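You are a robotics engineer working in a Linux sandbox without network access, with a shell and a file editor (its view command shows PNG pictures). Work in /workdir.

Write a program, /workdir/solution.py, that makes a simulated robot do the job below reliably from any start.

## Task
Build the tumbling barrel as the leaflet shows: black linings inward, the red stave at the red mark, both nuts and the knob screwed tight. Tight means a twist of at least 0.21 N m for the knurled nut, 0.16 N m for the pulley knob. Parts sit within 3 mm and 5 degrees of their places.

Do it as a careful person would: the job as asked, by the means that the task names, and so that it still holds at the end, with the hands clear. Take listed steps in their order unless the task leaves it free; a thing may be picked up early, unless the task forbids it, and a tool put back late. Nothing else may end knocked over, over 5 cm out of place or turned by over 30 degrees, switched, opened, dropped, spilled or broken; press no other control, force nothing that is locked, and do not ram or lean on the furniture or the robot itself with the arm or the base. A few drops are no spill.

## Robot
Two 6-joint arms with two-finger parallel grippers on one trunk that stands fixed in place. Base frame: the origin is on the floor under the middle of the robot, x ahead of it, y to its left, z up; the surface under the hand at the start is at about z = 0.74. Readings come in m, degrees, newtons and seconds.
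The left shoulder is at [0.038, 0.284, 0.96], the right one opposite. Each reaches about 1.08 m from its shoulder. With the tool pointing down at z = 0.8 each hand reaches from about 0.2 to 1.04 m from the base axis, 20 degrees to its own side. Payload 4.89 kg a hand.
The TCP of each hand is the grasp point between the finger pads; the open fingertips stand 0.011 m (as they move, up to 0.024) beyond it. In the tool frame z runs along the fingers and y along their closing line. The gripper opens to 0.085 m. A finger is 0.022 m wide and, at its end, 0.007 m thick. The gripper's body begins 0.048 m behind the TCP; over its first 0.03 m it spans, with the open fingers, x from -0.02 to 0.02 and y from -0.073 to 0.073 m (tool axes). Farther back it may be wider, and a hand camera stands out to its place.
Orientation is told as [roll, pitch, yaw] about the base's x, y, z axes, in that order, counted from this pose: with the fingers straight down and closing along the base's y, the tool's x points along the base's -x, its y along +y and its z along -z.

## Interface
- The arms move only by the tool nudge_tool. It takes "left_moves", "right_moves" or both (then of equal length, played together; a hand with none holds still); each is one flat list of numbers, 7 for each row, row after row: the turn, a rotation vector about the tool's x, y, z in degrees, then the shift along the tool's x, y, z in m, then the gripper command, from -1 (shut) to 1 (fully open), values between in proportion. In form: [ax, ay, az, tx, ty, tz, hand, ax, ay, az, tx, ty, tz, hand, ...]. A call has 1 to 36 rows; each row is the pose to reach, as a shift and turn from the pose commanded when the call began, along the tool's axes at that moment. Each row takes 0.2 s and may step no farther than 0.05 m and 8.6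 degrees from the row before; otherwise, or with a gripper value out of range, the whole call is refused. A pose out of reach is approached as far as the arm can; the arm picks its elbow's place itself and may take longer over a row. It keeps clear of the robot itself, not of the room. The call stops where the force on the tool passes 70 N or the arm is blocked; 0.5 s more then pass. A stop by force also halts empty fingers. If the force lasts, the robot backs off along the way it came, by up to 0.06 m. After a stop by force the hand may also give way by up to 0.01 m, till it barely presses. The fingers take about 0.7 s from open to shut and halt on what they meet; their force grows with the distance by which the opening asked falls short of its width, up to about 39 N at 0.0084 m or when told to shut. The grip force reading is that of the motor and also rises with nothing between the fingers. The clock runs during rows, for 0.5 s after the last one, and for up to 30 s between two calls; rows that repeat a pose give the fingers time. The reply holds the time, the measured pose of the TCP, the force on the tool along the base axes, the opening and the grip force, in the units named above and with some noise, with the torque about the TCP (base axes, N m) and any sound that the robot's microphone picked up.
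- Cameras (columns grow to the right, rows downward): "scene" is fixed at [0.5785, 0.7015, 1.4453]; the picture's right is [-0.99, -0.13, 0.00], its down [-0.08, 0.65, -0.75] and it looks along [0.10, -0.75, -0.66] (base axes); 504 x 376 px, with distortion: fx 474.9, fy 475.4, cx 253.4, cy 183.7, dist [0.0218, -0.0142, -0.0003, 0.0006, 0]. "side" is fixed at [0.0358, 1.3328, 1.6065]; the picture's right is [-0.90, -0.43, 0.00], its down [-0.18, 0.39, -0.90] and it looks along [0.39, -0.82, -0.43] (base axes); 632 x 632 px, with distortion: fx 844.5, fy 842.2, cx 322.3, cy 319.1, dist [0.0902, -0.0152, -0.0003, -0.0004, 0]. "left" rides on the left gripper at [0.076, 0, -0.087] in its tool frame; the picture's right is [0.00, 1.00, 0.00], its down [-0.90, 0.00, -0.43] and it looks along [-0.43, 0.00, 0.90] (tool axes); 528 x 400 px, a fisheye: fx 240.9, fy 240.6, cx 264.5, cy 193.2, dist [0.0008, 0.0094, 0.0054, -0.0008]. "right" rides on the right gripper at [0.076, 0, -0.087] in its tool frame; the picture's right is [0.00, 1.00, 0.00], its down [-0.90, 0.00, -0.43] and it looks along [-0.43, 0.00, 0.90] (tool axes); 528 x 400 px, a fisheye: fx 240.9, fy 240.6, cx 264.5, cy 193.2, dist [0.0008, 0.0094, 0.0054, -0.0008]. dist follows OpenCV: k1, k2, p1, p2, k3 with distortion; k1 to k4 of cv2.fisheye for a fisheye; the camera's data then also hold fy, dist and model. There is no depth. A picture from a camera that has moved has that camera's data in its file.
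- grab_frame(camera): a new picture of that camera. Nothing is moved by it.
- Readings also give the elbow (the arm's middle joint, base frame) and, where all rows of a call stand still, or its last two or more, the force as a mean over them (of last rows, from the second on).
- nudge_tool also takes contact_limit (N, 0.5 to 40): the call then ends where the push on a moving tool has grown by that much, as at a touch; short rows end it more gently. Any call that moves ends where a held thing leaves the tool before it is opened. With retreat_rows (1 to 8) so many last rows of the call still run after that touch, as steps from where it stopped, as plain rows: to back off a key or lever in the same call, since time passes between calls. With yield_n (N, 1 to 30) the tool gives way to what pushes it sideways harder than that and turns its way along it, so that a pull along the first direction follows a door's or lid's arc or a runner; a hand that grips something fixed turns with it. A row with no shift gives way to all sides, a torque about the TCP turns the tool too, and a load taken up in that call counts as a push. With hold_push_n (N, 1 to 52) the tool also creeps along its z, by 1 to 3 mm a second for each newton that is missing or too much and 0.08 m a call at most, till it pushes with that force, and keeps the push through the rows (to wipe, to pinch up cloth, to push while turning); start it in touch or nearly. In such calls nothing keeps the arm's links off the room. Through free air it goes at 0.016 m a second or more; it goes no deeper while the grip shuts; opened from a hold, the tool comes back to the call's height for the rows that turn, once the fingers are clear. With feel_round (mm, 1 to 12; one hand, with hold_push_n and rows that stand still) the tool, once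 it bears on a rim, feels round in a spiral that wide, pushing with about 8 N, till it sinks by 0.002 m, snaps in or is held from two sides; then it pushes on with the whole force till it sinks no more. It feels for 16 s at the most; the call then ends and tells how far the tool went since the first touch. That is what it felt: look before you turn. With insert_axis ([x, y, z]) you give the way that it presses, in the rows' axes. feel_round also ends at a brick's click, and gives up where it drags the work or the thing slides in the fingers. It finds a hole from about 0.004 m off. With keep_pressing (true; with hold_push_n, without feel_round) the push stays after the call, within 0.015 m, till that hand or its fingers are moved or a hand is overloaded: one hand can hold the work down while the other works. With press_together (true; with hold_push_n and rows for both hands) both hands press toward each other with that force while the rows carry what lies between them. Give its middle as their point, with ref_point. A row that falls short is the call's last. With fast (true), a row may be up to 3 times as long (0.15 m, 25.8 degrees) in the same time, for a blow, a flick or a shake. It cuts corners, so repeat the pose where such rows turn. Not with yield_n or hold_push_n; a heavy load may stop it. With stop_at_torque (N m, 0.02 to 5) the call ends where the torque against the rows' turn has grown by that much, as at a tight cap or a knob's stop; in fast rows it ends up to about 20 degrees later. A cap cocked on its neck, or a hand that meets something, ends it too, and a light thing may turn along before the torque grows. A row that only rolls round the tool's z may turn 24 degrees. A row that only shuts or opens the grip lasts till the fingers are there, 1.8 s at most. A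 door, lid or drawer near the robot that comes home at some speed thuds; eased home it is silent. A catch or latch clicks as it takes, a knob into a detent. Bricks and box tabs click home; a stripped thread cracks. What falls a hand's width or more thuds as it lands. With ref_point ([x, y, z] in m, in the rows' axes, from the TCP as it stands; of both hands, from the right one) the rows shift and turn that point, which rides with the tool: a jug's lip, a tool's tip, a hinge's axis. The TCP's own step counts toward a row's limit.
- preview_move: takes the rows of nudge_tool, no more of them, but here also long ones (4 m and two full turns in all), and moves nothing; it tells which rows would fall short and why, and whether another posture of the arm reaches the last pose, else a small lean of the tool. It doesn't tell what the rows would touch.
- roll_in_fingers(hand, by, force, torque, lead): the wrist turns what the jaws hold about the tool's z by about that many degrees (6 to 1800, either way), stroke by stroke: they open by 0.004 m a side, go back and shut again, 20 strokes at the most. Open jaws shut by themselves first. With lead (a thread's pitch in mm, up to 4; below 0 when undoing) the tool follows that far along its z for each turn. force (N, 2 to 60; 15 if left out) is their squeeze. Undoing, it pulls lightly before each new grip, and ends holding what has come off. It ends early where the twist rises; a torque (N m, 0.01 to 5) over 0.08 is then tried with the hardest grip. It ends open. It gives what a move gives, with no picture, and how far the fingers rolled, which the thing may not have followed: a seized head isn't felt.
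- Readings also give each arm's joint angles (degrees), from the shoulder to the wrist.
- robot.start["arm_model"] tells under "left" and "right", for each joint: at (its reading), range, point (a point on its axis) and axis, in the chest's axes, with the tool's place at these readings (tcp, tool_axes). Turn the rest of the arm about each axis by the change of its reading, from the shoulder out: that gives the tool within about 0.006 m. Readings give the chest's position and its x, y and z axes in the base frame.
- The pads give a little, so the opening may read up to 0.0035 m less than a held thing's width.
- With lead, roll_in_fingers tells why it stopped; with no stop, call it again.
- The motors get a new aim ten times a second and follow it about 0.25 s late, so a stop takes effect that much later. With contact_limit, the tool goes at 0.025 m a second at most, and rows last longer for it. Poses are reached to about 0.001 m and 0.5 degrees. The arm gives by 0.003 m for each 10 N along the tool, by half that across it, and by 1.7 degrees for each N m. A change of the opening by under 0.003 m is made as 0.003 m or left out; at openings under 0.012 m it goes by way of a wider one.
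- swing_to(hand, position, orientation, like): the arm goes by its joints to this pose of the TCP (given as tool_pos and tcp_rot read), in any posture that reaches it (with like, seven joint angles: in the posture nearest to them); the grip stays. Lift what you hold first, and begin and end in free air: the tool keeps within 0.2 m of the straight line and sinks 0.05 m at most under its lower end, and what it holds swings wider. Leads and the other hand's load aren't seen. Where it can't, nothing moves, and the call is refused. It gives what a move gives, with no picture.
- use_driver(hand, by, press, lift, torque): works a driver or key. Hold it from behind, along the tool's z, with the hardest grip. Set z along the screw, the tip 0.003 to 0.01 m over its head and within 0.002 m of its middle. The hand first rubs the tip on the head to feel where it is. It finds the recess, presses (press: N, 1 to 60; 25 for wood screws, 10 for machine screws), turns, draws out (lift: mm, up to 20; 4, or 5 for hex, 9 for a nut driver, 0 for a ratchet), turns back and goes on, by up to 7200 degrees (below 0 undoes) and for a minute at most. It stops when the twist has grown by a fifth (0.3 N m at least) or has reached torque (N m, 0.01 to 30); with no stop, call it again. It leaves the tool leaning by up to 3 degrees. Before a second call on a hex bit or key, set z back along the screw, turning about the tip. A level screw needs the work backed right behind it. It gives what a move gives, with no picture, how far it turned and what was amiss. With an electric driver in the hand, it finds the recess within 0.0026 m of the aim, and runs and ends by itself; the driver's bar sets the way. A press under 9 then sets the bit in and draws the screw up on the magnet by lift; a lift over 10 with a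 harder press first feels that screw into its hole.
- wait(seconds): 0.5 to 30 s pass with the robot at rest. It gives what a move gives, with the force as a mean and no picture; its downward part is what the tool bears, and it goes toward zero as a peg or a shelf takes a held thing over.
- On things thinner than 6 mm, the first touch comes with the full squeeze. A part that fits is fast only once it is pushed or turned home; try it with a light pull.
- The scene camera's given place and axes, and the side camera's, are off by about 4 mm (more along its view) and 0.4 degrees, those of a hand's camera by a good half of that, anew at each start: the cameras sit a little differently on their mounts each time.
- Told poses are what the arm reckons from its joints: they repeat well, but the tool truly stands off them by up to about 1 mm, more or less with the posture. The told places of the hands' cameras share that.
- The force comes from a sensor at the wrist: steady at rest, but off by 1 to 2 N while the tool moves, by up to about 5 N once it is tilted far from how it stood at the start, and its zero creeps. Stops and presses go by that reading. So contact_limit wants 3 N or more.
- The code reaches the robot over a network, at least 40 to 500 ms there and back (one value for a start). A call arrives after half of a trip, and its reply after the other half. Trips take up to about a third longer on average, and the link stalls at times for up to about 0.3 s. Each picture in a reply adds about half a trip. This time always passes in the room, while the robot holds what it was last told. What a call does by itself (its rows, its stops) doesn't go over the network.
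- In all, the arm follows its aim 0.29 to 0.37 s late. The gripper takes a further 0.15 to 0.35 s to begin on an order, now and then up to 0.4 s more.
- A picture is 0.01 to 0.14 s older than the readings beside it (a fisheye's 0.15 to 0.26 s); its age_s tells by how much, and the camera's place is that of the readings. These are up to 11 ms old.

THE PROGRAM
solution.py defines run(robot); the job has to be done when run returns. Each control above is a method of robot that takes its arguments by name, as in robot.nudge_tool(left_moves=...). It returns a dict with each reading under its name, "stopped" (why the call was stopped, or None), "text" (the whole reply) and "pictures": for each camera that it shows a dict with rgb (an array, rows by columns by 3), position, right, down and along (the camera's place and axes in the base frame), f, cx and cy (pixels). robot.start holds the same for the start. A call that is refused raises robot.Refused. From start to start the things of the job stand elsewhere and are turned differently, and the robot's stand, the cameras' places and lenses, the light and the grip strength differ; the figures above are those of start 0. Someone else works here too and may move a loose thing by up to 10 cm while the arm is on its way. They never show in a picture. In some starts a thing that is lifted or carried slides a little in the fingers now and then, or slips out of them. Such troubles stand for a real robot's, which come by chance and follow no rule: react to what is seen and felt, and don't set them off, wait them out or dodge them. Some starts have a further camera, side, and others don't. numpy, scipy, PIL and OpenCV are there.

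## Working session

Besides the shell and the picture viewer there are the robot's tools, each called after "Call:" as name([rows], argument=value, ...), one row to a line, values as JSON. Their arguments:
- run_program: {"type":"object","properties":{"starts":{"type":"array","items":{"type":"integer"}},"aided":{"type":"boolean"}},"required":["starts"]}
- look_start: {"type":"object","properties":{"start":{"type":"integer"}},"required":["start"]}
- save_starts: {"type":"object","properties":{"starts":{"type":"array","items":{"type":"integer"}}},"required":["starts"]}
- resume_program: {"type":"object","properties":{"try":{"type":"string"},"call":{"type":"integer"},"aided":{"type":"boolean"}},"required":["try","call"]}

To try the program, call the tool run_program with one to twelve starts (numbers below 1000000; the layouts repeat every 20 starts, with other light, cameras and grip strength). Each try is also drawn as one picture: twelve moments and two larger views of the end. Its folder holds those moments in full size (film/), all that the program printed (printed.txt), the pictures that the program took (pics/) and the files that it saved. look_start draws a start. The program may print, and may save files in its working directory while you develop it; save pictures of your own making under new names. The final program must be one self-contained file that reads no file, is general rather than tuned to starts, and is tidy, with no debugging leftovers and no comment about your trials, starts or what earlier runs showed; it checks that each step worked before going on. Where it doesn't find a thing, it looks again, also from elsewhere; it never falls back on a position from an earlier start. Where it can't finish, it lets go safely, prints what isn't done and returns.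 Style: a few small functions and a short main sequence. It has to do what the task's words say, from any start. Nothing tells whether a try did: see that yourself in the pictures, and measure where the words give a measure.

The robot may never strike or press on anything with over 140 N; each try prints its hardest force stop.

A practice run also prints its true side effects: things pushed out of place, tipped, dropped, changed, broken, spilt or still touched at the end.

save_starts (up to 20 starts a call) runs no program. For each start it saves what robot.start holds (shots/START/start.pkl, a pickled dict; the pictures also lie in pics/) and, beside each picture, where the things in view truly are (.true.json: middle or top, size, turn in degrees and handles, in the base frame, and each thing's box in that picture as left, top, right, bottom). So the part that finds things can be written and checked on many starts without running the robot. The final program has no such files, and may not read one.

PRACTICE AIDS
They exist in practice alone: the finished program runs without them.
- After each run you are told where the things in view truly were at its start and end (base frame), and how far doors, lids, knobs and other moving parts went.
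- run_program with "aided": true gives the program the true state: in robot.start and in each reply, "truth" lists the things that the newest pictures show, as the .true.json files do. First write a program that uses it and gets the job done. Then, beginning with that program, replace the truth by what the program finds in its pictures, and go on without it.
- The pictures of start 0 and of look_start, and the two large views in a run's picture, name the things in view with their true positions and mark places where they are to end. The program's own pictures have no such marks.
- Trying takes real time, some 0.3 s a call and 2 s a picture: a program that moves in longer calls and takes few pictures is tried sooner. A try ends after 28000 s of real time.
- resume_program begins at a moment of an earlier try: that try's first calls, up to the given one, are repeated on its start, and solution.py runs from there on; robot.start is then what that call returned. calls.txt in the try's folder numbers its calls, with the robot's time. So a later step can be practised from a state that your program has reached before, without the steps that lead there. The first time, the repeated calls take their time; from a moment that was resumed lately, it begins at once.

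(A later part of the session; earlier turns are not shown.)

```bash
cd /workdir && cat dev/p5_hand.py
```

```text
# ---------------------------------------------------------------- picking up and putting down

def clearance(arm, bench, pose, opening, but):
    """How far the hand and wrist keep from the table and all but one thing on it; -1 if out of reach."""
    joints = arm.wrist(pose)
    if joints is None:
        return -1
    half, tip = opening / 2, fingertip(opening)
    fingers = [(x, side * (half + 0.006), tip - 0.008, 0.008) for x in (-0.005, 0.005) for side in (1, -1)]
    fingers += [(0, side * (half + 0.012), tip - 0.035, 0.018) for side in (1, -1)]
    body = [(0, y, -0.065, 0.024) for y in (-0.052, 0, 0.052)] + [(0, 0, z, 0.04) for z in (-0.11, -0.15, -0.19)]
    spheres = np.array(fingers + body + [(0.077, 0, -0.103, 0.03), (-0.04, 0, -0.105, 0.026)])
    points = np.vstack([spheres[:, :3] @ tool_axes(pose).T + pose[:3], joints])
    room = np.minimum(bench.room(points, but), points[:, 2] - TABLE)
    room[:len(fingers)] = bench.room(points[:len(fingers)], but, 0 if but is None else but[2] - TABLE)
    return np.min(np.minimum(room, points[:, 1] - bench.wall) - [*spheres[:, 3], 0.06, 0.06, 0.06])


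def best_of(arm, bench, poses, opening, but, limits=1):
    """Of these tool poses, the one with room enough on its way in that twists the wrist least, and that room."""
    poses = [arm.easiest(pose) for pose in poses]
    rooms = [min(clearance(arm, bench, backed(pose, back), opening, but) for back in (0, 0.03, 0.06)) for pose in poses]
    return max(zip(poses, np.minimum(rooms, limits)),
               key=lambda option: min(option[1], 0.02) - 2e-5 * abs(option[0][5] - arm.swing(option[0])))


def grasp_at(part, pose, yaw, lean):
    """The tool pose that has the part between the pads, with the fingertips just over its shoulder."""
    tip = fingertip(part.width)
    pad = turn([0, lean, 0]) @ [0.011 * lean / 45, 0, 0.005 - tip]
    height = part.shoulder + 0.0015 + np.abs(heading(lean)) @ [tip, 0.011]
    return compose(pose + yaw * YAW, pose_at((-pad[0], 0), height, 0, (0, lean)))


def plan_grasp(arm, bench, part, pose):
    """A grasp from straight above, or a leaning one where reach or room ask for it."""
    options = []
    for lean in (0, 15, 25, 35):
        yaws = (-90, 90) if part is PLATE and not lean else range(0, 360, 10)
        poses = [grasp_at(part, pose, yaw, side) for yaw in yaws for side in {lean, -lean}]
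        options.append(best_of(arm, bench, poses, part.width + 0.022, pose))
        if options[-1][1] > 0.006:
            break
    grasp, room = max(options, key=lambda option: option[1])
    if room < -0.003:
        raise Trouble(f"there is no room to take the {part.name}")
    return grasp


def sight(view, part, pose):
    """The kind and exact pose of a part that was seen near this pose."""
    if part is PLATE:
        seen, match = search([view], part.edges, pose, range(-10, 11, 5), 0.012, 0.002)
        if match > 0.35:
            return part, seen
    else:
        kind, seen, margin = find_flat([view], part, pose, 0.02, 0.002)
        if part is PULLEY and margin > -0.08:
            return kind, seen + square_turn(view, seen) * YAW
        if margin > 0:
            return kind, seen
        seen, score = find_lying([view], part, pose, 0.021, 0.0015)
        if score > 0.7:
            return on_its_rim(part), seen
    raise Trouble(f"the {part.name} is no longer where it was")


def close_on(arm, kind, grasp, pose):
    """Goes down to the grasp, grips the thing that stands at this pose and lifts it a little."""
    arm.go(backed(grasp, 0.045 if isinstance(kind, Post) else 0.03))
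    if arm.feel(grasp, step=0.005, limit=8):
        raise Trouble(f"something is in the way to the {kind.name}")
    if abs(arm.grip(0) - kind.width) > 0.003:
        raise Trouble(f"the fingers missed the {kind.name}")
    held = compose(inverse(arm.pose), pose)
    arm.load = kind, held * [1, 0, 1, 0, 1, 1]
    arm.go(grasp + 0.025 * UP, step=0.01)


def draw_clear(arm, bench, kind, pose):
    """Draws a thing toward the open table, with the shut fingertips on its top."""
    ways = np.array([np.outer((0.02, 0.04, 0.06), [*heading(angle), 0]) for angle in range(0, 360, 15)])
    points = to_world(pose, np.outer((-1, 0, 1), (kind.radius, 0, 0))) + ways[:, :, None]
    room = np.min([bench.room(points), points[..., 0] - bench.front, 0.95 - apart(points, arm.base)], 0)
    shift = pose_at(ways[np.argmax(np.sum(np.sqrt(np.maximum(room, 0)), (1, 2))), -1], 0)
    top, places = kind._replace(width=0, shoulder=kind.height), [compose(pose, pose_at((0, y), 0)) for y in (-0.004, 0, 0.004)]
    for lean in (0, 25, 45):
        touches = [arm.easiest(grasp_at(top, place, yaw, lean)) for place in places for yaw in range(0, 360, 30)]
        touch, room = best_of(arm, bench, touches, 0, pose, [clearance(arm, bench, at + shift, 0, pose) for at in touches])
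        if room > -0.005:
            arm.opening, bench.last_held = 0, pose + shift
            arm.travel(backed(touch, 0.03))
            arm.feel(touch - 0.004 * UP, limit=4)
            arm.play(arm.rows_to(arm.aim + shift, step=0.004), hold_push_n=5)
            return


def pick_fallen(arm, bench, kind, pose):
    """Takes a thing that does not stand right by its sides: at a lean, to turn it up, or else to lay it elsewhere."""
    is_post, options = isinstance(kind.raised, Post), []
    arm.opening = kind.width + 0.018
    for lean in (45, 30, 0) if is_post else (45, 0):
        for yaw in range(0, 360, max(kind.period, 15)):
            end = pose + yaw * YAW
            places = [compose(end, pose_at((x, 0), 0)) for x in ((0.015, 0.035, -0.005) if is_post else (lean / 7000,))]
            grasp, room = best_of(arm, bench, [grasp_at(kind, place, 0, lean) for place in places], arm.opening, pose)
            options.append((room, lean, grasp, end))
        if max(option[0] for option in options) > 0.002:
            break
    room, lean, grasp, end = max(options, key=lambda option: option[0])
    if room < -0.004:
        draw_clear(arm, bench, kind, pose)
        raise Trouble(f"there was no room to take the {kind.name}")
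    arm.travel(backed(grasp, 0.06))
    if lean:
        kind, end = kind.raised, compose(end, pose_at((-kind.raised.height / 2, 0), kind.height / 2, 0, (0, 90)))
    close_on(arm, kind, grasp, end)


def pick_up(arm, bench, part, pose):
    """Takes the loose part that was seen at this pose."""
    bench.tried.append(pose)
    grasp = plan_grasp(arm, bench, part, pose)
    bench.loose = [item for item in bench.loose if item[1] is not pose]
    arm.opening = part.width + 0.022
    arm.travel(backed(grasp, 0.06))
    kind, seen = sight(look(arm), part, pose)
    if kind is part:
        close_on(arm, part, grasp + pose_at(seen - pose, 0), seen)
    else:
        pick_fallen(arm, bench, kind, seen)


def tool_at(arm, pose):
    """The tool pose that has the held thing at this pose."""
    return compose(pose, inverse(arm.load[1]))


def carry(arm, bench, goal):
    """Takes the held thing to this tool pose, no higher than is needed, so that it cannot fall far."""
    kind, held = arm.load

    def at(pose, height):
        return arm.within_reach(pose + (height - pose[2]) * UP)

    def is_clear(pose):
        corners = corners_of(kind, compose(pose, held))
        middle = corners.mean(0)
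        ground = TABLE + bench.ground(middle, apart(corners, middle).max() + 0.015)
        return corners[:, 2].min() > ground + 0.015 and clearance(arm, bench, pose, kind.width, None) > 0.008

    change = goal - arm.aim
    shares = np.linspace(0, 1, 3 + int(np.linalg.norm(change[:2]) / 0.02 + np.linalg.norm(change[3:]) / 10))
    way = arm.aim + change * np.minimum(1, np.outer(shares, (1, 1, 1, 2, 2, 2)))
    swings = np.array([arm.swing(pose) for pose in way])
    way[:, 5] += swings - swings[0] - (swings[-1] - swings[0]) * np.minimum(1, 2 * shares)
    heights = [next((z for z in np.arange(0.79, 1.03, 0.015) if is_clear(at(pose, z))), 1.03) for pose in way]
    arm.go(*map(at, way, ndimage.maximum_filter1d(heights, 3)), goal, step=0.025)


def let_go(arm, spread=0.014):
    arm.grip(arm.width + spread)
    arm.load = None
    arm.go(arm.within_reach(backed(arm.aim, 0.05)))


def free_spot(arm, bench, radius, near, avoid=()):
    """The nearest bare place with room to work at."""
    steps = np.arange(-0.4, 0.41, 0.01)
    points = np.stack(np.meshgrid(near[0] + steps, near[1] + steps, [TABLE]), -1).reshape(-1, 3)
    room = np.min([bench.room(points)] + [gap_to(block, points) for block in avoid], 0) - radius
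    good = (points[:, 0] > bench.front + radius + 0.025) & (points[:, 1] > bench.wall + 0.21)
    good &= (apart(points, arm.base) > 0.36) & (apart(points, arm.base) < 0.84) & (arm.inward * points[:, 1] < 0.35)
    return points[np.argmax(np.minimum(room, 0.07) - 0.02 * apart(points, near) - ~good)]


def plan_set_down(arm, bench, radius, avoid):
    """A free spot for the held thing and the tool pose there; if it has yet to be turned up, with room for that."""
    kind, options = arm.load[0], []
    while len(options) < 6 and all(room < 0.002 for _, _, room in options):
        spot = free_spot(arm, bench, radius, arm.aim, [*avoid, *[Block(tried, 0, 0.1) for tried, _, _ in options]])
        places = [pose_at(spot, TABLE, yaw) for yaw in range(0, 360, 15)]
        later = [best_of(arm, bench, [grasp_at(kind, place, 0, 45)], kind.width + 0.018, None)[1] if kind.raised else 1
                 for place in places]
        poses = [tool_at(arm, place) for place in places]
        options.append((places[0], *best_of(arm, bench, poses, kind.width + 0.014, None, later)))
    return max(options, key=lambda option: option[2])[:2]


def set_aside(arm, bench, avoid=()):
    """Puts the held thing down at a free place."""
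    kind, held = arm.load
    parts = [part for part in bench.wanted if part.name == kind.name][:1]
    spot, target = plan_set_down(arm, bench, kind.radius if parts and not kind.raised else 0.06, avoid)
    carry(arm, bench, target + 0.025 * UP)
    arm.settle()
    arm.feel(target - 0.006 * UP, limit=4)
    bench.last_held = pose_at(spot, TABLE, compose(arm.pose, held)[5])
    bench.loose += [(part, bench.last_held) for part in parts]
    let_go(arm)


def fetch(arm, bench, part):
    """Gets a part upright into the upright hand. One that had to be taken otherwise is first put down anew."""
    pose = place_of(arm, bench, part)
    for _ in range(6):
        pick_up(arm, bench, part, pose)
        if arm.load[0] is part and np.linalg.norm(arm.aim[3:5]) < 5:
            return
        set_aside(arm, bench)
        pose = bench.last_held
    raise Trouble(f"the {part.name} cannot be taken from above")


def turn_on_rim(arm, bench):
    """Gives the held part the first of the two quarter turns that bring its other face up."""
    part, held = arm.load
    upturned = part._replace(raised=on_its_rim(part))
    arm.load = upturned, held
    set_aside(arm, bench)
    pick_fallen(arm, bench, upturned, bench.loose.pop()[1])
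    set_aside(arm, bench)


def top_grasp(arm, bench, kind, pose, seat):
    """The tool pose that takes a post by its top, from a side that suits its seat in the foot."""
    grips = [pose_at((0, 0), kind.height - 0.011, side) for side in (-90, 90)]
    goals = [arm.easiest(compose(compose(bench.foot, seat), grip)) for grip in grips]
    ease = [1 if kind is BAR else (126 - abs(goal[5] - arm.swing(goal))) / 43 for goal in goals]
    arm.opening = kind.width + 0.016
    return best_of(arm, bench, [compose(pose, grip) for grip in grips], arm.opening, pose, ease)[0]


def draw_post(arm, bench, seat):
    """Takes the next stave or bar from its slot."""
    kind, slot = bench.stock[0]
    pose = compose(bench.rack, slot)
    grasp = top_grasp(arm, bench, kind, pose, seat)
    arm.travel(arm.within_reach(grasp + 0.073 * UP), 0.96)
    rack, match = fit([look(arm)], bench.rack_edges(), bench.rack)
    if match < 0.25 or apart(rack, bench.rack) > 0.003:
        raise Trouble("the stave holder is no longer where it was")
    bench.stock, bench.stray, bench.last_held = bench.stock[1:], kind, pose
    close_on(arm, kind, grasp, pose)


def retake_post(arm, bench, seat):
    """Finds the post that was dropped or put aside and takes it by its top. A fallen one is stood up first."""
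    kind, misses = bench.stray, 0
    for again in range(6):
        near = bench.last_held + pose_at(0.1 * (misses > 1) * heading(120 * misses), 0)
        pose = find_post(views_round(arm, near, again), bench, kind, near)
        if pose is None:
            misses += 1
            continue
        bench.last_held, misses = compose(pose, kind.height / 3 * UP), 0
        if np.linalg.norm(pose[3:5]) < 40:
            grasp = top_grasp(arm, bench, kind, pose, seat)
            arm.travel(arm.within_reach(backed(grasp, 0.06)))
            return close_on(arm, kind, grasp, pose)
        pick_fallen(arm, bench, *on_its_side(kind, pose))
        set_aside(arm, bench)
        bench.last_held = compose(bench.last_held, pose_at((-0.01, 0), 0))
    raise Trouble(f"the {kind.name} is not to be seen standing")


def route(arm, bench, start, goal):
    """A level way for a post that keeps off tall things, the table's edge and the limit of the arm's reach."""
    steps = np.arange(-90, 91) * 0.005
    points = np.stack(np.meshgrid(goal[0] + steps, goal[1] + steps, [TABLE], indexing="ij"), -1)[:, :, 0]
    room = np.minimum(bench.room(points, over=FOOT_TOP), bench.room(points, over=np.inf) - 0.05)
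    price = np.exp((0.047 - room) / 0.004) + 100 * np.maximum(bench.front + 0.09 - points[..., 0], 0)
    price = np.pad((price + 1e4 * (apart(points, arm.base) > 0.895))[1:-1, 1:-1], 1, constant_values=np.inf)
    cost, lengths = np.where(apart(points, goal) < 0.001, 0, np.inf), np.hypot(*np.mgrid[-1:2, -1:2])
    for _ in range(200):
        cost = np.minimum(cost, ndimage.grey_erosion(cost, structure=-lengths) + price)
    cells = [np.array(np.unravel_index(apart(points, start).argmin(), cost.shape))]
    while cost[tuple(cells[-1])] > 0:
        i, j = cells[-1] - 1
        cells.append(cells[-1] - 1 + np.unravel_index((cost[i:i + 3, j:j + 3] + lengths + 1e9 * (lengths == 0)).argmin(), (3, 3)))
    places = ndimage.uniform_filter1d(points[tuple(np.transpose(cells))][:, :2], 3, axis=0, mode="nearest")
    return np.vstack([start[:2], places[2:-2:2], goal[:2]])


def carry_post(arm, bench, goal):
    """Takes the held post to this pose, low down, so that it cannot fall far. Returns the last view.

    Before the post passes over anything higher, it is checked how it sits in the fingers.
    """
    kind, start = arm.load[0], compose(arm.aim, arm.load[1])
    places = route(arm, bench, start, goal)
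    way = np.linspace(pose_at(start, goal[2], start[5]), goal, len(places))
    way[:, :2] = places
    stops = sorted({0, *np.flatnonzero(np.diff(bench.ground(places, kind.radius + 0.003)) > 0.004), len(way) - 1})
    for first, last in zip([0] + stops, stops):
        if arm.feel(*[tool_at(arm, pose) for pose in way[first:last + 1]], step=0.015):
            raise Trouble(f"something is in the way of the {kind.name}")
        view = look(arm)
        arm.load = kind, arm.load[1] + slide_of_post(view) * UP
        if arm.load[1][2] + kind.height < -0.013:
            raise Trouble(f"the {kind.name} has slid too far in the fingers")
    return view


# ---------------------------------------------------------------- fitting and screwing

def tool_for(arm, bench, seat, roll=0):
    """The tool pose that brings the held thing to its seat in the barrel, with the wrist near this roll."""
    poses = [arm.easiest(tool_at(arm, compose(bench.foot, seat + yaw * YAW))) for yaw in range(0, 360, arm.load[0].period)]
    return min(poses, key=lambda pose: abs(pose[5] - arm.swing(pose) - roll))


def line_up(arm, bench, seat, height, roll=0):
    """Carries the held thing over its seat and makes sure of the barrel's place. Returns the tool pose at the seat."""
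    target = tool_for(arm, bench, seat, roll)
    carry(arm, bench, arm.within_reach(target + (height - target[2]) * UP))
    view = look(arm)
    if bench.attempt < 3 and has_slid(view):
        raise Trouble(f"the {arm.load[0].name} has slid in the fingers")
    if arm.load[0] is not PLATE and barrel_has_moved(bench, view):
        measure_barrel(arm, bench)
        target = tool_for(arm, bench, seat, roll)
        arm.travel(arm.within_reach(target + (height - target[2]) * UP), height)
    return target


def press_home(arm, target, slack=0.002):
    """Lowers the held thing until it rests at the target; where it catches on a rim, feels for the way in."""
    kind = arm.load[0]
    for spiral in (0, 0, 0, 3, 6):
        if spiral:
            arm.play([arm.aim] * 3, hold_push_n=8, feel_round=spiral)
        arm.feel(arm.aim + (target[2] - 0.004 - arm.aim[2]) * UP)
        if abs(arm.width - kind.width) > 0.003:
            break
        if arm.pose[2] < target[2] + slack:
            return
    raise Trouble(f"the {kind.name} does not go home")


def roll_down(arm, part, by, step, **options):
    """Turns the gripped part clockwise and follows its thread; takes a new grip first if the wrist is at its end.

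    Returns how far the hand turned and whether the twist stopped it.
    """
    if arm.aim[5] - min(by, 54) < arm.swing(arm.aim) - 155:
        arm.grip(part.width + 0.009)
        arm.go(arm.aim + (arm.swing(arm.aim) + 155 - arm.aim[5]) * YAW, roll=23.5)
        arm.settle()
        if abs(arm.grip(0) - part.width) > 0.003:
            raise Trouble(f"the fingers missed the {part.name}")
    start = arm.aim
    by = min(by, start[5] - arm.swing(start) + 155)
    stopped = arm.play(arm.rows_to(start - by * (YAW + PITCH / 360 * UP), roll=step), **options)
    return start[5] - arm.aim[5], "torque" in (stopped or "")


def run_down(arm, part):
    """Gives the part the five turns for which it runs free, or fewer if it resists."""
    left, stops = 5 * 360, 0
    while left > 1 and stops < 3:
        turned, stopped = roll_down(arm, part, left, 23.5, stop_at_torque=0.15)
        left, stops = left - turned, stops + stopped


def tighten(arm, part, twist, beyond):
    """Turns the part on until it resists with this twist, and makes sure of that over up to so many degrees more."""
    for _ in range(40):
        if roll_down(arm, part, 54, 3, stop_at_torque=twist)[1] or arm.twist > twist:
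            felt = []
            while 6 * len(felt) < beyond and max(felt, default=0) < 1.4 * twist:
                roll_down(arm, part, 6, 6)
                felt.append(arm.twist)
            if max(felt, default=twist) > 0.7 * twist:
                return
    raise Trouble(f"the {part.name} does not get tight")
```

```bash
cd /workdir && cat dev/p6_steps.py; cat mk.sh lg.sh turns.sh from.sh
```

```text
# ---------------------------------------------------------------- the steps

def bring_foot_near(left, right, bench):
    """Slides the foot to where both hands can work over it, if it stands too far away."""
    def reach(places):
        return np.maximum(apart(places, left.base), apart(places, right.base))

    measure_barrel(right, bench, calibrate=True)
    while reach(bench.foot) > 0.795:
        steps = np.arange(-0.2, 0.2, 0.005)
        goals = bench.foot[:3] + np.stack(np.meshgrid(steps, steps, [0.0]), -1).reshape(-1, 3)
        goals = goals[(reach(goals) < 0.785) & (goals[:, 0] > bench.front + 0.105)]
        ways = np.linspace(bench.foot[:3], goals, 6)[1:]
        large = [block for block in bench.blocks(bench.foot) if block.radius > 0.09 or any(block.half)]
        room = np.min([gap_to(block, ways) for block in large], (0, 1)) - 0.1
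        crowd = sum(apart(ways, pose).min(0) < 0.15 for part, pose in bench.loose if part is not PLATE)
        best = np.argmax(10 * np.minimum(room, 0.03) - apart(goals, bench.foot) - 0.03 * crowd)
        in_the_way = [item for item in bench.loose if item[0] is not PLATE and apart(ways[:, best], item[1]).min() < 0.15]
        for part, pose in in_the_way:
            pick_up(right, bench, part, pose)
            set_aside(right, bench, [Block(pose_at(place, TABLE), 0.1, 0.1) for place in ways[:, best]])
        if in_the_way:
            measure_barrel(right, bench)
        slide_foot(right, bench, goals[best])
        measure_barrel(right, bench, calibrate=True)


def slide_foot(arm, bench, goal):
    """Slides the foot over the table, with one finger in its groove and one on its rim."""
    grips = [compose(bench.foot, pose_at(0.085 * heading(angle), 0.0465, angle + side))
             for angle in (-112.5, -67.5, 67.5, 112.5) for side in (-90, 90)]
    shift = pose_at(goal[:2] - bench.foot[:2], 0)
    ahead = [grip for grip in grips if (grip - bench.foot) @ shift > 0]
    grip, room = best_of(arm, bench, ahead, 0.037, bench.foot)
    arm.opening = 0.037
    arm.travel(grip + 0.03 * UP)
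    if barrel_has_moved(bench, look(arm)) or arm.feel(grip, step=0.004, limit=8) or abs(arm.grip(0) - 0.0305) > 0.003:
        raise Trouble("the fingers missed the foot's rim")
    arm.go(grip + shift, step=0.01)
    bench.foot = bench.foot + shift
    let_go(arm, 0.0065)


def set_post(arm, bench, kind, seat):
    """Moves a bar or stave from the holder to its seat. A stave comes in from outside, between its neighbours."""
    (draw_post if bench.stray is None else retake_post)(arm, bench, seat)
    # The way in leans away from the nearer rod.
    way_in = bench.foot[5] + seat[5] + 180 + 11 * np.sign(seat[0] * seat[1])
    outside = pose_at((0.045 if kind is STAVE else 0.02) * heading(way_in), 0)
    over = (FOOT_TOP - GROOVE_FLOOR + 0.008) * UP
    goal = compose(tool_for(arm, bench, seat), arm.load[1])
    if barrel_has_moved(bench, carry_post(arm, bench, goal + over + outside)):
        raise Trouble("the barrel is no longer where it was")
    target = tool_at(arm, goal)
    if arm.feel(target + over + outside, target + over, step=0.005):
        raise Trouble(f"something is in the way of the {kind.name}")
    arm.settle()
    press_home(arm, target, 0.008)
    bench.built.append((kind, seat))
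    bench.stray = None
    let_go(arm, 0.01)


def put_on(arm, bench, part, seat):
    """Fetches a part and lowers it over the rods or the shaft. A nut or knob is run down most of its thread."""
    mouth = SHAFT_TOP if part is PULLEY or part is KNOB else ROD_TOP
    thread = THREAD * (part is NUT or part is KNOB)
    if part is PLATE:
        measure_barrel(arm, bench)
    elif bench.attempt:
        bench.read_on_top(measure_barrel(arm, bench), part, seat[2] + thread)
    for _ in range(3):
        fetch(arm, bench, part)
        target = line_up(arm, bench, seat, 1.0, 150 * (thread > 0))
        over = target + (mouth + 0.006 - seat[2]) * UP
        arm.go(over)
        arm.settle()
        press_home(arm, target + thread * UP)
        if arm.pose[2] > target[2] + thread - 0.0025 or not thread:
            break
        # A nut that is upside down slides past the start of the thread.
        arm.go(over, step=0.005)
        turn_on_rim(arm, bench)
    else:
        raise Trouble(f"the {part.name} finds no thread")
    arm.load = None
    bench.wanted.remove(part)
    bench.built.append((part, seat))
    if thread:
        run_down(arm, part)
    let_go(arm)


def screw_home(arm, bench, part, seat, twist, beyond):
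    """Takes hold of a nut or knob on its thread and tightens it."""
    for _ in range(2):
        grasp = grasp_at(part, compose(bench.foot, seat), 0, 0)
        grasp[5] = arm.swing(grasp) + 155
        arm.opening = part.width + 0.014
        arm.travel(arm.within_reach(grasp + 0.08 * UP), 0.99)
        if not barrel_has_moved(bench, look(arm)):
            break
        measure_barrel(arm, bench)
    arm.go(grasp + 0.03 * UP)
    arm.settle()
    if arm.feel(grasp, step=0.005, limit=8) or abs(arm.grip(0) - part.width) > 0.003:
        raise Trouble(f"the fingers missed the {part.name}")
    tighten(arm, part, twist, beyond)
    let_go(arm)


def turn_to_posts(left, right, bench):
    park(right)
    left.opening = 0.085
    measure_barrel(left, bench, calibrate=True)
    measure_rack(left, bench)
    read_staves(left, bench)


def plan(left, right, bench):
    """The job as a list of steps: what each is called, the arm that does it, the seat that it fills and the call."""
    def fit_part(part, seat):
        return f"the {part.name}", right, seat, lambda: put_on(right, bench, part, seat)

    def fit_post(kind, seat):
        return f"a {kind.name}", left, seat, lambda: set_post(left, bench, kind, seat)

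    def turn_tight(part, seat, twist, beyond=0):
        return f"tightening the {part.name}", right, None, lambda: screw_home(right, bench, part, seat, twist, beyond)

    rods = (-ROD_SPAN, ROD_SPAN)
    nuts, knob = [pose_at((x, 0), NUT_SEAT) for x in rods], pose_at((0, 0), KNOB_SEAT)
    return [
        ("finding the parts", right, None, lambda: survey(left, right, bench)),
        ("bringing the foot within reach", right, None, lambda: bring_foot_near(left, right, bench)),
        ("finding the staves", left, None, lambda: turn_to_posts(left, right, bench)),
        *[fit_post(BAR, pose_at((x, 0), GROOVE_FLOOR, 90)) for x in (-SOCKET_SPAN, SOCKET_SPAN)],
        *[fit_post(STAVE, pose_at(STAVE_RING * heading(a), GROOVE_FLOOR, a + 180)) for a in MARK + 45 * np.arange(8)],
        ("clearing the left hand", left, None, lambda: park(left)),
        fit_part(PLATE, pose_at((0, 0), PLATE_SEAT)),
        *[fit_part(SPACER, pose_at((x, 0), SPACER_SEAT)) for x in rods],
        *[fit_part(NUT, seat) for seat in nuts],
        # By turns, since a nut that is tight on one side alone tips the top plate.
        *[turn_tight(NUT, seat, 0.11) for seat in nuts],
        *[turn_tight(NUT, seat, 0.245, 60) for seat in nuts + nuts[:1]],
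        fit_part(PULLEY, pose_at((0, 0), PULLEY_SEAT)),
        fit_part(KNOB, knob),
        *[turn_tight(KNOB, knob, 0.2, 30)] * 2,
        ("clearing the right hand", right, None, lambda: park(right))]


def get_clear(arm, bench):
    """Lifts the hand clear after a step that went wrong, and puts aside anything that it still holds."""
    load, arm.load = arm.load, None
    arm.play([arm.aim] * 3)
    if load is not None:
        bench.last_held = compose(arm.pose, load[1])
        arm.load = load if abs(arm.width - load[0].width) < 0.004 else None
    if arm.load is None and arm.opening < arm.width + 0.003 and arm.width > 0.003:
        arm.grip(arm.width + 0.012)
    arm.play(arm.rows_to(arm.within_reach(arm.aim + 0.03 * UP), step=0.01))
    if arm.load is not None:
        set_aside(arm, bench)
    arm.go(arm.within_reach(arm.aim + (1.05 - arm.aim[2]) * UP))


def recover(arm, bench):
    """Gets the hand clear and looks at things anew."""
    get_clear(arm, bench)
    arm.opening = 0.085
    measure_barrel(arm, bench)
    if arm.side == "right":
        look_over(arm, bench)
    elif bench.stock:
        measure_rack(arm, bench)


def carry_out(step, bench):
    """Does a step, trying again where it goes wrong. Returns whether it is done."""
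    name, arm, seat, action = step
    for bench.attempt in range(7):
        try:
            if bench.attempt and bench.foot is not None:
                recover(arm, bench)
            if not bench.has(seat):
                action()
            return True
        except (Trouble, ValueError, arm.robot.Refused) as trouble:
            print(f"Trouble with {name}: {trouble}.")
    return False


def give_up(arm, bench):
    """Puts down what the hand holds and takes it out of the way."""
    for action in (lambda: get_clear(arm, bench), lambda: park(arm)):
        try:
            action()
        except (Trouble, arm.robot.Refused) as trouble:
            print(f"Trouble with clearing the hand: {trouble}.")


def run(robot):
    left, right, bench = Arm(robot, "left"), Arm(robot, "right"), Bench()
    steps = plan(left, right, bench)
    for index, step in enumerate(steps):
        if not carry_out(step, bench):
            give_up(step[1], bench)
            print(f"Not done: {', '.join(name for name, *_ in steps[index:])}.")
            return
    print("The barrel is built.")
#!/bin/bash
# mk.sh [resume_dir step] [stop_after]
cd /workdir
( cat dev/p[0-9]_*.py dev/dbg.py; echo "RESUME=(${1:+\"$1\"}${1:-None} ,${2:-0})" | sed 's/"\([^"]*\)"[^ ]* /"\1"/'; echo "STOP_AFTER=${3:-99}" ) > solution.py
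tail -2 solution.py; python3 -m pyflakes solution.py 2>/dev/null | grep -v redefinition; python3 -c "import solution"
if [ -n "$1" ]; then python3 -c "
import pickle;print('call',pickle.load(open('runs/$1/dev.pkl','rb'))['states'][$2]['calls'])"; fi
#!/bin/bash
# lg.sh run first_step last_step
awk -v a=$2 -v b=$3 '/STEP/{s=$4} s>=a&&s<=b' /workdir/runs/$1/log.txt | grep -v "changed by as much" | sed 's/  */ /g;s/-0\.0\b/0/g;s/\b0\.0\b/0/g' | cut -c1-${4:-140}
#!/bin/bash
/workdir/lg.sh $1 $2 $3 | grep -v -E "plan_grasp|close_on|look|KEY" | awk '/turn yaw/{printf "%s/%s ", $5,$9; next} /twist/{printf "(%s) ",$4; next} /grip/{printf "g%s ",$4; next} {print}' | cut -c1-${4:-700}
#!/bin/bash
# from.sh run step [k] [stop]: resume at the k-th views_round view of a step
cd /workdir; ./mk.sh $1 $2 ${4:-$2} >/dev/null
python3 - <<P
import pickle
R=pickle.load(open('runs/$1/dev.pkl','rb'))['views']
r=[r for r in R if r['who']=='views_round' and r['step'].split()[0]=='$2'][${3:-0}]
open('solution.py','a').write(open('dev/e16.py').read()+'VIEW=%d\n'%r['n']); print('call',r['call'])
P
```

```bash
cd /workdir && ./lg.sh 042_start29 11 11 | cut -c1-220 | sed -n 150,260p; ls runs/042_start29; ls runs/042_start29/film; cat dev/dbg.py
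```

```text
555 1242 look 108 views_round [484.0 -87.9 979.7|0.1 0.2 -67.0] 
558 1247 look 109 views_round [575.0 -192.7 979.6|0 0 -21.9] 
561 1252 look 110 views_round [436.7 -206.5 980.0|-0.2 -0.1 23.3] 
564 1258 look 111 views_round [554.7 -253.5 980.1|0.1 0.1 113.3] 
564 1258 fit find_post m0.28 d [-5.7 -4.4 5.3|-4.6 3.5 11.5] 
564 1258 fit find_post m0.62 d [-1.5 1.8 2.3|-2.4 -0.9 -4.3] 
564 1258 fit find_post m0.23 d [-6.4 3.2 -6.1|2.4 7.1 7.3] 
564 1258 find_post -> [450.4 -85.1 746.7|68.1 55.4 -227.1]
567 1275 feel close_on [0.1 -0.7 -0.4|0 0.2 -0.1] F [-2. 1.1 2.5] w 0.0709
568 1277 grip 0.0488 F [-1.6 1.2 3.1] 27.6
568 1277 TROUBLE in pick_fallen the fingers missed the stave
568 1277 PRINT Trouble with a stave: the fingers missed the stave.
577 1294 look 112 measure_barrel [716.4 -5.8 1049.8|0 0 -120.8] 
582 1302 look 113 measure_barrel [663.3 -17.2 1050.0|-0.1 0 -36.2] 
585 1308 look 114 measure_barrel [669.4 -70.4 1050.4|0 0 49.1] 
585 1308 fit measure_barrel m0.76 d [0.1 0.1 0|0 0 0.2] 
588 1314 look 115 measure_rack [696.6 175.3 1020.0|-0.1 0.1 -0.1] 
588 1314 fit measure_rack m0.78 d [0.2 0 0|0 0 0.1] 
588 1314 recover -> None
591 1322 look 116 views_round [565.1 -109.5 980.5|-0.3 0 -175.7] 
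596 1331 look 117 views_round [468.6 -25.7 980.1|-0.3 0.3 -86.0] 
599 1336 look 118 views_round [520.7 -154.9 980.2|0.1 0.1 -40.8] 
602 1341 look 119 views_round [385.9 -122.5 980.6|-0.1 0 4.0] 
607 1350 look 120 views_round [482.0 -206.1 979.4|0.1 0.2 94.3] 
607 1350 fit find_post m0.23 d [-5.5 -5.9 -7.9|-3.6 3.0 -5.1] 
607 1350 fit find_post m0.75 d [-1.4 0.6 0.1|-2.3 0.7 -5.8] 
607 1350 find_post -> [450.0 -85.2 747.0|68.8 56.1 -226.4]
610 1365 feel close_on [-0.8 -0.6 -0.8|-0.1 0 -0.1] F [-2.2 1. 2.4] w 0.0712
611 1368 grip 0.0504 F [-2. 1.6 3.3] 27.2
612 1370 pick_fallen -> None
612 1370 free_spot -> [ 0.5293 -0.1803 0.74 ]
613 1372 STOP stopped in row 4 (left hand): the held thing left the tool; the commanded pose is now the measured one
613 1372 TROUBLE in set_aside the stave has slipped out of the fingers
613 1372 PRINT Trouble with a stave: the stave has slipped out of the fingers.
617 1382 PRINT Not done: a stave, a stave, clearing the left hand, the top plate, the spacer, the spacer, the nut, the nut, tightening the n
617 1382 PRINT calls 617 t 1382.2 views 121
calls.txt
dev.pkl
film
film.png
log.txt
pics
printed.txt
solution.py
00_0s.png
01_47s.png
02_102s.png
03_145s.png
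04_212s.png
05_310s.png
06_491s.png
07_679s.png
08_840s.png
09_986s.png
10_1217s.png
11_1382s.png


# ---- development only
import pickle, time, sys, io, traceback
np.set_printoptions(suppress=True,precision=4,linewidth=170)
KINDS={k.name:k for k in (FOOT,PLATE,RACK,SPACER,NUT,PULLEY,KNOB,STAVE,BAR)}
class D: log=None; views=[]; calls=0; t=0; truth=None; bench=None; step=''; states={}; arms=None
def mm(p): return '[%.1f %.1f %.1f|%.1f %.1f %.1f]'%(*(np.asarray(p[:3])*1000),*p[3:6])
def log(*a): D.log.write('%d %.0f '%(D.calls,D.t)+' '.join(map(str,a))+'\n'); D.log.flush()
def freeze(x):
    if isinstance(x,(Part,Post)): return ('KIND',x.name)
    if isinstance(x,(list,tuple)): return type(x)(freeze(y) for y in x)
    if isinstance(x,dict): return {k:freeze(v) for k,v in x.items()}
    return x.copy() if isinstance(x,np.ndarray) else x
def thaw(x):
    if isinstance(x,tuple) and len(x)==2 and isinstance(x[0],str) and x[0]=='KIND': return KINDS[x[1]]
    if isinstance(x,(list,tuple)): return type(x)(thaw(y) for y in x)
    if isinstance(x,dict): return {k:thaw(v) for k,v in x.items()}
    return x
class Spy:
    def __init__(s,r): s.r=r; s.start=r.start; s.Refused=r.Refused
    def __getattr__(s,n):
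        f=getattr(s.r,n)
        def g(**k):
            r=D.last=f(**k); D.calls+=1; D.t=r.get('t',D.t)
            if 'truth' in r and n=='grab_frame': T=r['truth']; D.truth=T['things'] if isinstance(T,dict) else T
            if r.get('stopped') and 'changed by as much' not in r['stopped'] and 'torque grew' not in r['stopped']: log('   STOP',r['stopped'][:110],*([r[a+k] for a in ('left','right') for k in ('_tool_pos','_tcp_rot','_joint angles','_ft_force')] if 'limit at' in r['stopped'] or 'block' in r['stopped'] else []))
            snd={k:v for k,v in r.items() if 'sound' in k or 'hear' in k}
            for line in r.get('text','').split('\n'):
                if any(w in line for w in ('sound','hear','thud','click','crack')): log('   SOUND',line[:150])
            return r
        return g
_look=look
def look(arm):
    v=_look(arm); who=sys._getframe(1).f_code.co_name; b=D.bench
    lens={k:x for k,x in v.lens.items() if k!='rgb'}
    D.views.append(dict(n=len(D.views),call=D.calls,t=D.t,who=who,step=D.step,side=arm.side,pose=arm.pose,width=arm.width,err=arm.camera_error,tint=arm.tint,lens=lens,
        png=cv2.imencode('.png',v.lens['rgb'])[1].tobytes(),load=freeze(arm.load),truth=D.truth,bench=freeze({k:x for k,x in b.__dict__.items() if k not in('ever_bare','to_tall')})))
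    s=''
    if arm.load is not None and D.truth:
        kind,held=arm.load; h={'top plate':.072,'knob':.02}.get(kind.name,kind.height)
        c=to_world(compose(arm.pose,held),[0,0,h/2]); key={'pulley':'belt'}.get(kind.name,kind.name)
        T=[t for t in D.truth if key in t['name'] and 'holder' not in t['name']]
        if T:
            t=min(T,key=lambda t:np.linalg.norm(t['centre']-c)); s='held truth off %s tilt %s'%((((t['centre']-c)@spin(arm.pose))*1000).round(1),t['tilt'])
    log(' look',len(D.views)-1,who,mm(arm.pose),s); return v
_fit=fit
def fit(views,model,pose,*a,**k):
    p,m=_fit(views,model,pose,*a,**k); who=sys._getframe(1).f_code.co_name
    if who!='<genexpr>': log('  fit',who,'m%.2f'%m,'d',mm(p-pose),'' if not k.get('calibrate') else 'cam '+mm(views[0].arm.camera_error)+' at '+mm(p))
    return p,m
_search=search
def search(views,model,pose,*a,**k):
    p,m=_search(views,model,pose,*a,**k); log('  search',sys._getframe(1).f_code.co_name,'m%.2f'%m,'d',mm(p-pose),'at',mm(p)); return p,m
_feel=Arm.feel
def feel(s,*a,**k):
    pose=a[-1]; r=_feel(s,*a,**k); log('  feel',sys._getframe(1).f_code.co_name,mm(s.pose-pose),'F',s.force,'w',s.width); return r
Arm.feel=feel
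_play=Arm.play
def play(s,poses,**k):
    r=_play(s,poses,**k); who=sys._getframe(1).f_code.co_name
    if who=='roll_down': log('   turn yaw %.0f z %.1f T %.2f%s F'%(s.pose[5],s.pose[2]*1000,s.twist,'!' if r else ''),s.force,s.width)
    if who=='grip' and s.opening==0: log('  grip',s.width,'F',s.force,D.last[s.side+'_gripper_force'])
    return r
Arm.play=play
def traced(name):
    f=globals()[name]
    def g(*a,**k):
        try: r=f(*a,**k)
        except Trouble as e: log('  TROUBLE in',name,e); raise
        log('  '+name,'->',mm(r) if isinstance(r,np.ndarray) and len(r)==6 else r); return r
    globals()[name]=g
for _n in ('find_post','top_grasp','pick_fallen','draw_clear','set_aside','plan_grasp','free_spot','slide_foot','recover','read_staves'): traced(_n)
_find_flat=find_flat
def find_flat(*a):
    r=_find_flat(*a); log('  find_flat',r[0].name,'UPTURNED' if r[0].raised else '','%.2f'%r[2],mm(r[1])); return r
_find_lying=find_lying
def find_lying(*a):
    r=_find_lying(*a); log('  find_lying','%.2f'%r[1],mm(r[0])); return r
_read_loose=Bench.read_loose
def read_loose(s,v): _read_loose(s,v); log('  loose',*[k.name+str((p[:2]*1000).round()) for k,p in s.loose])
Bench.read_loose=read_loose
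_print=print
def print(*a): _print(*a); D.log and log('PRINT',*a)
_rs=read_staves
def read_staves(arm,b): _rs(arm,b); log('  staves',[(round(s[0]*1000),round(s[1]*1000),round(s[5])) for k,s in b.stock[2:]])
_carry=carry_out
def carry_out(step,bench):
    i=D.index=D.index+1
    if i<RESUME[1]: return True
    if i>STOP_AFTER: raise KeyboardInterrupt
    D.bench=bench; D.step='%d %s'%(i,step[0]); log('STEP',D.step)
    D.states[i]=freeze(dict(calls=D.calls,bench=bench.__dict__,arms=[{k:v for k,v in a.__dict__.items() if k!='robot'} for a in D.arms]))
    return _carry(step,bench)
_plan=plan
def plan(left,right,bench):
    D.arms=left,right; steps=_plan(left,right,bench)
    if RESUME[0]:
        st=thaw(pickle.load(open('/workdir/runs/%s/dev.pkl'%RESUME[0],'rb'))['states'][RESUME[1]]); D.calls=st['calls']
        bench.__dict__.update(st['bench'])
        for a,d in zip(D.arms,st['arms']): a.__dict__.update(d)
    return steps
_run=run
def run(robot):
    D.log=open('log.txt','w'); D.views=[]; D.states={}; D.calls=0; D.index=-1; D.truth=None
    try: _run(Spy(robot))
    except KeyboardInterrupt: print('dev stop')
    except Exception: print(traceback.format_exc()[-900:])
    finally: pickle.dump(dict(views=D.views,states=D.states),open('dev.pkl','wb')); print('calls',D.calls,'t',D.t,'views',len(D.views))
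```

View /workdir/runs/042_start29/film.png

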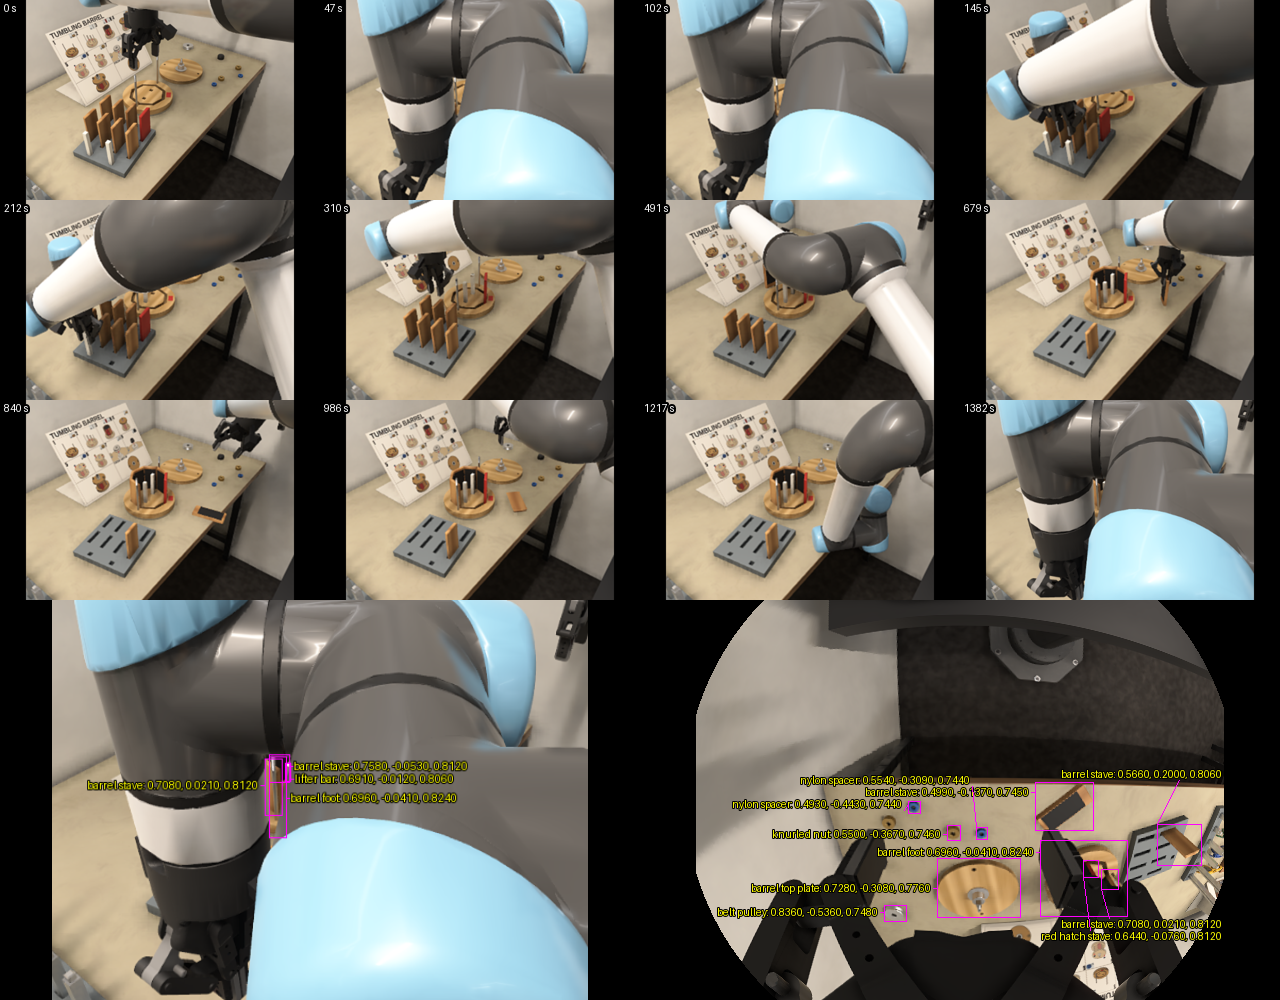

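```bash
cd /workdir && cat f39.py f50.py; cat mont.py; cat dev/e13.py dev/e16.py dev/e15.py
```

```text
from off import *
def crop(v,c,h=45,size=300):
    im=np.ascontiguousarray(v.lens['rgb'][:,:,::-1]); c=v.project(np.array(c)); sc=size/2/h
    return cv2.warpAffine(im,np.array([[sc,0,size/2-sc*c[0]],[0,sc,size/2-sc*c[1]]]),(size,size),flags=cv2.INTER_CUBIC)
def bright(im,g=2.2): return np.uint8(255*(im/255.)**(1/g))
if __name__=='__main__':
  ims=[]
  R=records('030_start23')
  for n in (99,100,108,117,126,109,118,127):
    v,b=revive(R[n]); c=v.pose[:3]-[0,0,0.07 if R[n]['who']=='pick_up' else 0.012]; ims.append(label(bright(crop(v,c,50),1.6),n))
  R=records('030_start22')
  for n in (75,76,84,92,93,101,102):
    v,b=revive(R[n]); c=v.pose[:3]-[0,0,0.07 if R[n]['who']=='pick_up' else 0.012]; ims.append(label(crop(v,c,80),n))
  mont(ims,5,'v/a.png')
from off import *
ims=[]
for run in sys.argv[1:]:
    st=pickle.load(open(f'runs/{run}/dev.pkl','rb'))['states']; b=Bench(); b.__dict__.update(thaw(st[min(k for k in st if k>=3)]['bench']))
    x,y=np.meshgrid(*[np.arange(a,c,CELL) for a,c in zip(MAP_LOW,MAP_HIGH)],indexing='ij'); P=np.dstack([x,y,0*x+TABLE])
    im=np.zeros(x.shape+(3,),np.uint8); im[b.ever_bare]=(90,90,90); im[b.to_tall<=0]=(0,0,200)
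    im[np.min([gap_to(k,P) for k in b.blocks()],0)<=0]=(200,150,0)
    for gx in np.arange(.3,1.25,.1): im[int((gx-MAP_LOW[0])/CELL),::4]=255
    for gy in np.arange(-.8,.6,.1): im[::4,int(round((gy-MAP_LOW[1])/CELL))]=255
    ims.append(label(np.ascontiguousarray(im[::-1,::-1]),run))
mont(ims,2,'v/a.png')
import sys,pickle,cv2,numpy as np
def load(f):
    if f.endswith('.png'): return cv2.imread(f)
    p=pickle.load(open(f,'rb'))
    return np.ascontiguousarray(p['rgb'][:,:,::-1])
def mont(ims,cols,out):
    h=max(i.shape[0] for i in ims); w=max(i.shape[1] for i in ims)
    ims=[np.pad(i,((0,h-i.shape[0]),(0,w-i.shape[1]),(0,0))) for i in ims]
    while len(ims)%cols: ims.append(np.zeros_like(ims[0]))
    cv2.imwrite(out,np.vstack([np.hstack(ims[i:i+cols]) for i in range(0,len(ims),cols)]))
if __name__=='__main__':
    d=sys.argv[1]; cols=int(sys.argv[2]); sc=float(sys.argv[3]); crop=None; names=sys.argv[4:]
    if ',' in names[0]: crop=list(map(int,names[0].split(','))); names=names[1:]
    ims=[]
    for n in names:
        im=load(f'{d}/{n}' if '.' in n else f'{d}/{n}.pkl')
        if crop: im=im[crop[1]:crop[3],crop[0]:crop[2]]
        im=cv2.resize(im,None,fx=sc,fy=sc,interpolation=cv2.INTER_CUBIC if sc>1 else cv2.INTER_AREA)
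        cv2.putText(im,n,(3,14),0,0.5,(0,255,255),1); ims.append(im)
    mont(ims,cols,'/workdir/v/a.png')
_cp=carry_post
rng=np.random.default_rng()
def carry_post(arm,bench,goal):
    if D.index not in DROPS or bench.attempt: return _cp(arm,bench,goal)
    kind=arm.load[0]; start=compose(arm.aim,arm.load[1])
    P=route(arm,bench,start,goal); n=rng.integers(3,len(P))
    way=np.linspace(pose_at(start,goal[2]+.006,start[5]),goal+.006*UP,len(P)); way[:,:2]=P
    arm.go(*[tool_at(arm,p) for p in way[:n]])
    if rng.random()<PFALL: arm.go(compose(arm.aim,pose_at((0,0),0,0,(rng.choice([-9,9]),rng.uniform(-5,5)))))
    load,arm.load=arm.load,None; arm.grip(0.04); arm.load=load
    log('DROP',kind.name,mm(arm.pose)); raise Trouble('test drop')
_fp=find_post
def find_post(views,bench,kind,near):
    p=_fp(views,bench,kind,near); c=near[:3] if p is None else to_world(p,[0,0,kind.height/2])
    T=[t for t in D.truth or [] if kind.name in t['name'] and 'holder' not in t['name']]
    if T:
        t=min(T,key=lambda t:np.linalg.norm(t['centre']-c)); print(' ',D.index,'found' if p is not None else 'NOT FOUND',kind.name,np.round(t['centre'],3),'err',((c-t['centre'])*1000).round(1),'tilt',t['tilt'])
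    return p
# go on from a stored view: VIEW=n
_plan2=plan
def plan(left,right,bench):
    steps=_plan2(left,right,bench)
    r=pickle.load(open('/workdir/runs/%s/dev.pkl'%RESUME[0],'rb'))['views'][VIEW]
    bench.__dict__.update(thaw(r['bench'])); D.calls=r['call']
    a=left if r['side']=='left' else right; a.note(a.robot.start); a.opening=0.085; a.load=None; a.camera_error=r['err']
    return steps
_fp=find_post
def find_post(views,bench,kind,near):
    p=_fp(views,bench,kind,near); c=near[:3] if p is None else to_world(p,[0,0,kind.height/2])
    T=[t for t in D.truth or [] if kind.name in t['name'] and 'holder' not in t['name']]
    if T:
        t=min(T,key=lambda t:np.linalg.norm(t['centre']-c)); print(' ',D.index,'found' if p is not None else 'NOT FOUND',kind.name,np.round(t['centre'],3),'err',((c-t['centre'])*1000).round(1),'tilt',t['tilt'],'yaw',t['yaw'])
    return p
# lay or drop parts wrongly, then let the program go on
rng=np.random.default_rng()
_put_on=put_on
def put_on(arm,bench,part,seat):
    mode=MODES.get(D.index)
    if not mode or bench.attempt: return _put_on(arm,bench,part,seat)
    if mode=='drop':
        fetch(arm,bench,part)
        target=tool_for(arm,bench,seat,150*(part.name in('nut','knob')))
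        way=[]; arm.go=lambda *p,**k: way.extend(arm.rows_to(*p,**k))
        carry(arm,bench,arm.within_reach(target+(1-target[2])*UP)); del arm.go
        high=[i for i,p in enumerate(way) if apart(p,bench.foot)<0.11]; i=max(5,rng.choice(high))
        arm.go(*way[:i-3]); arm.load=None; arm.opening=arm.width+0.004
        arm.play((way[i-3:i+2]+[way[-1]]*3)[:5]); log('DROP',part.name,mm(way[i-1]))
    else:
        fetch(arm,bench,part); kind=part._replace(raised=on_its_rim(part)); arm.load=kind,arm.load[1]; set_aside(arm,bench); pose=bench.loose.pop()[1]
        pick_fallen(arm,bench,kind,pose); set_aside(arm,bench); pose=bench.loose.pop()[1]
        if mode=='flip': pick_fallen(arm,bench,on_its_rim(part),pose); set_aside(arm,bench)
    raise Trouble('test '+mode)
```

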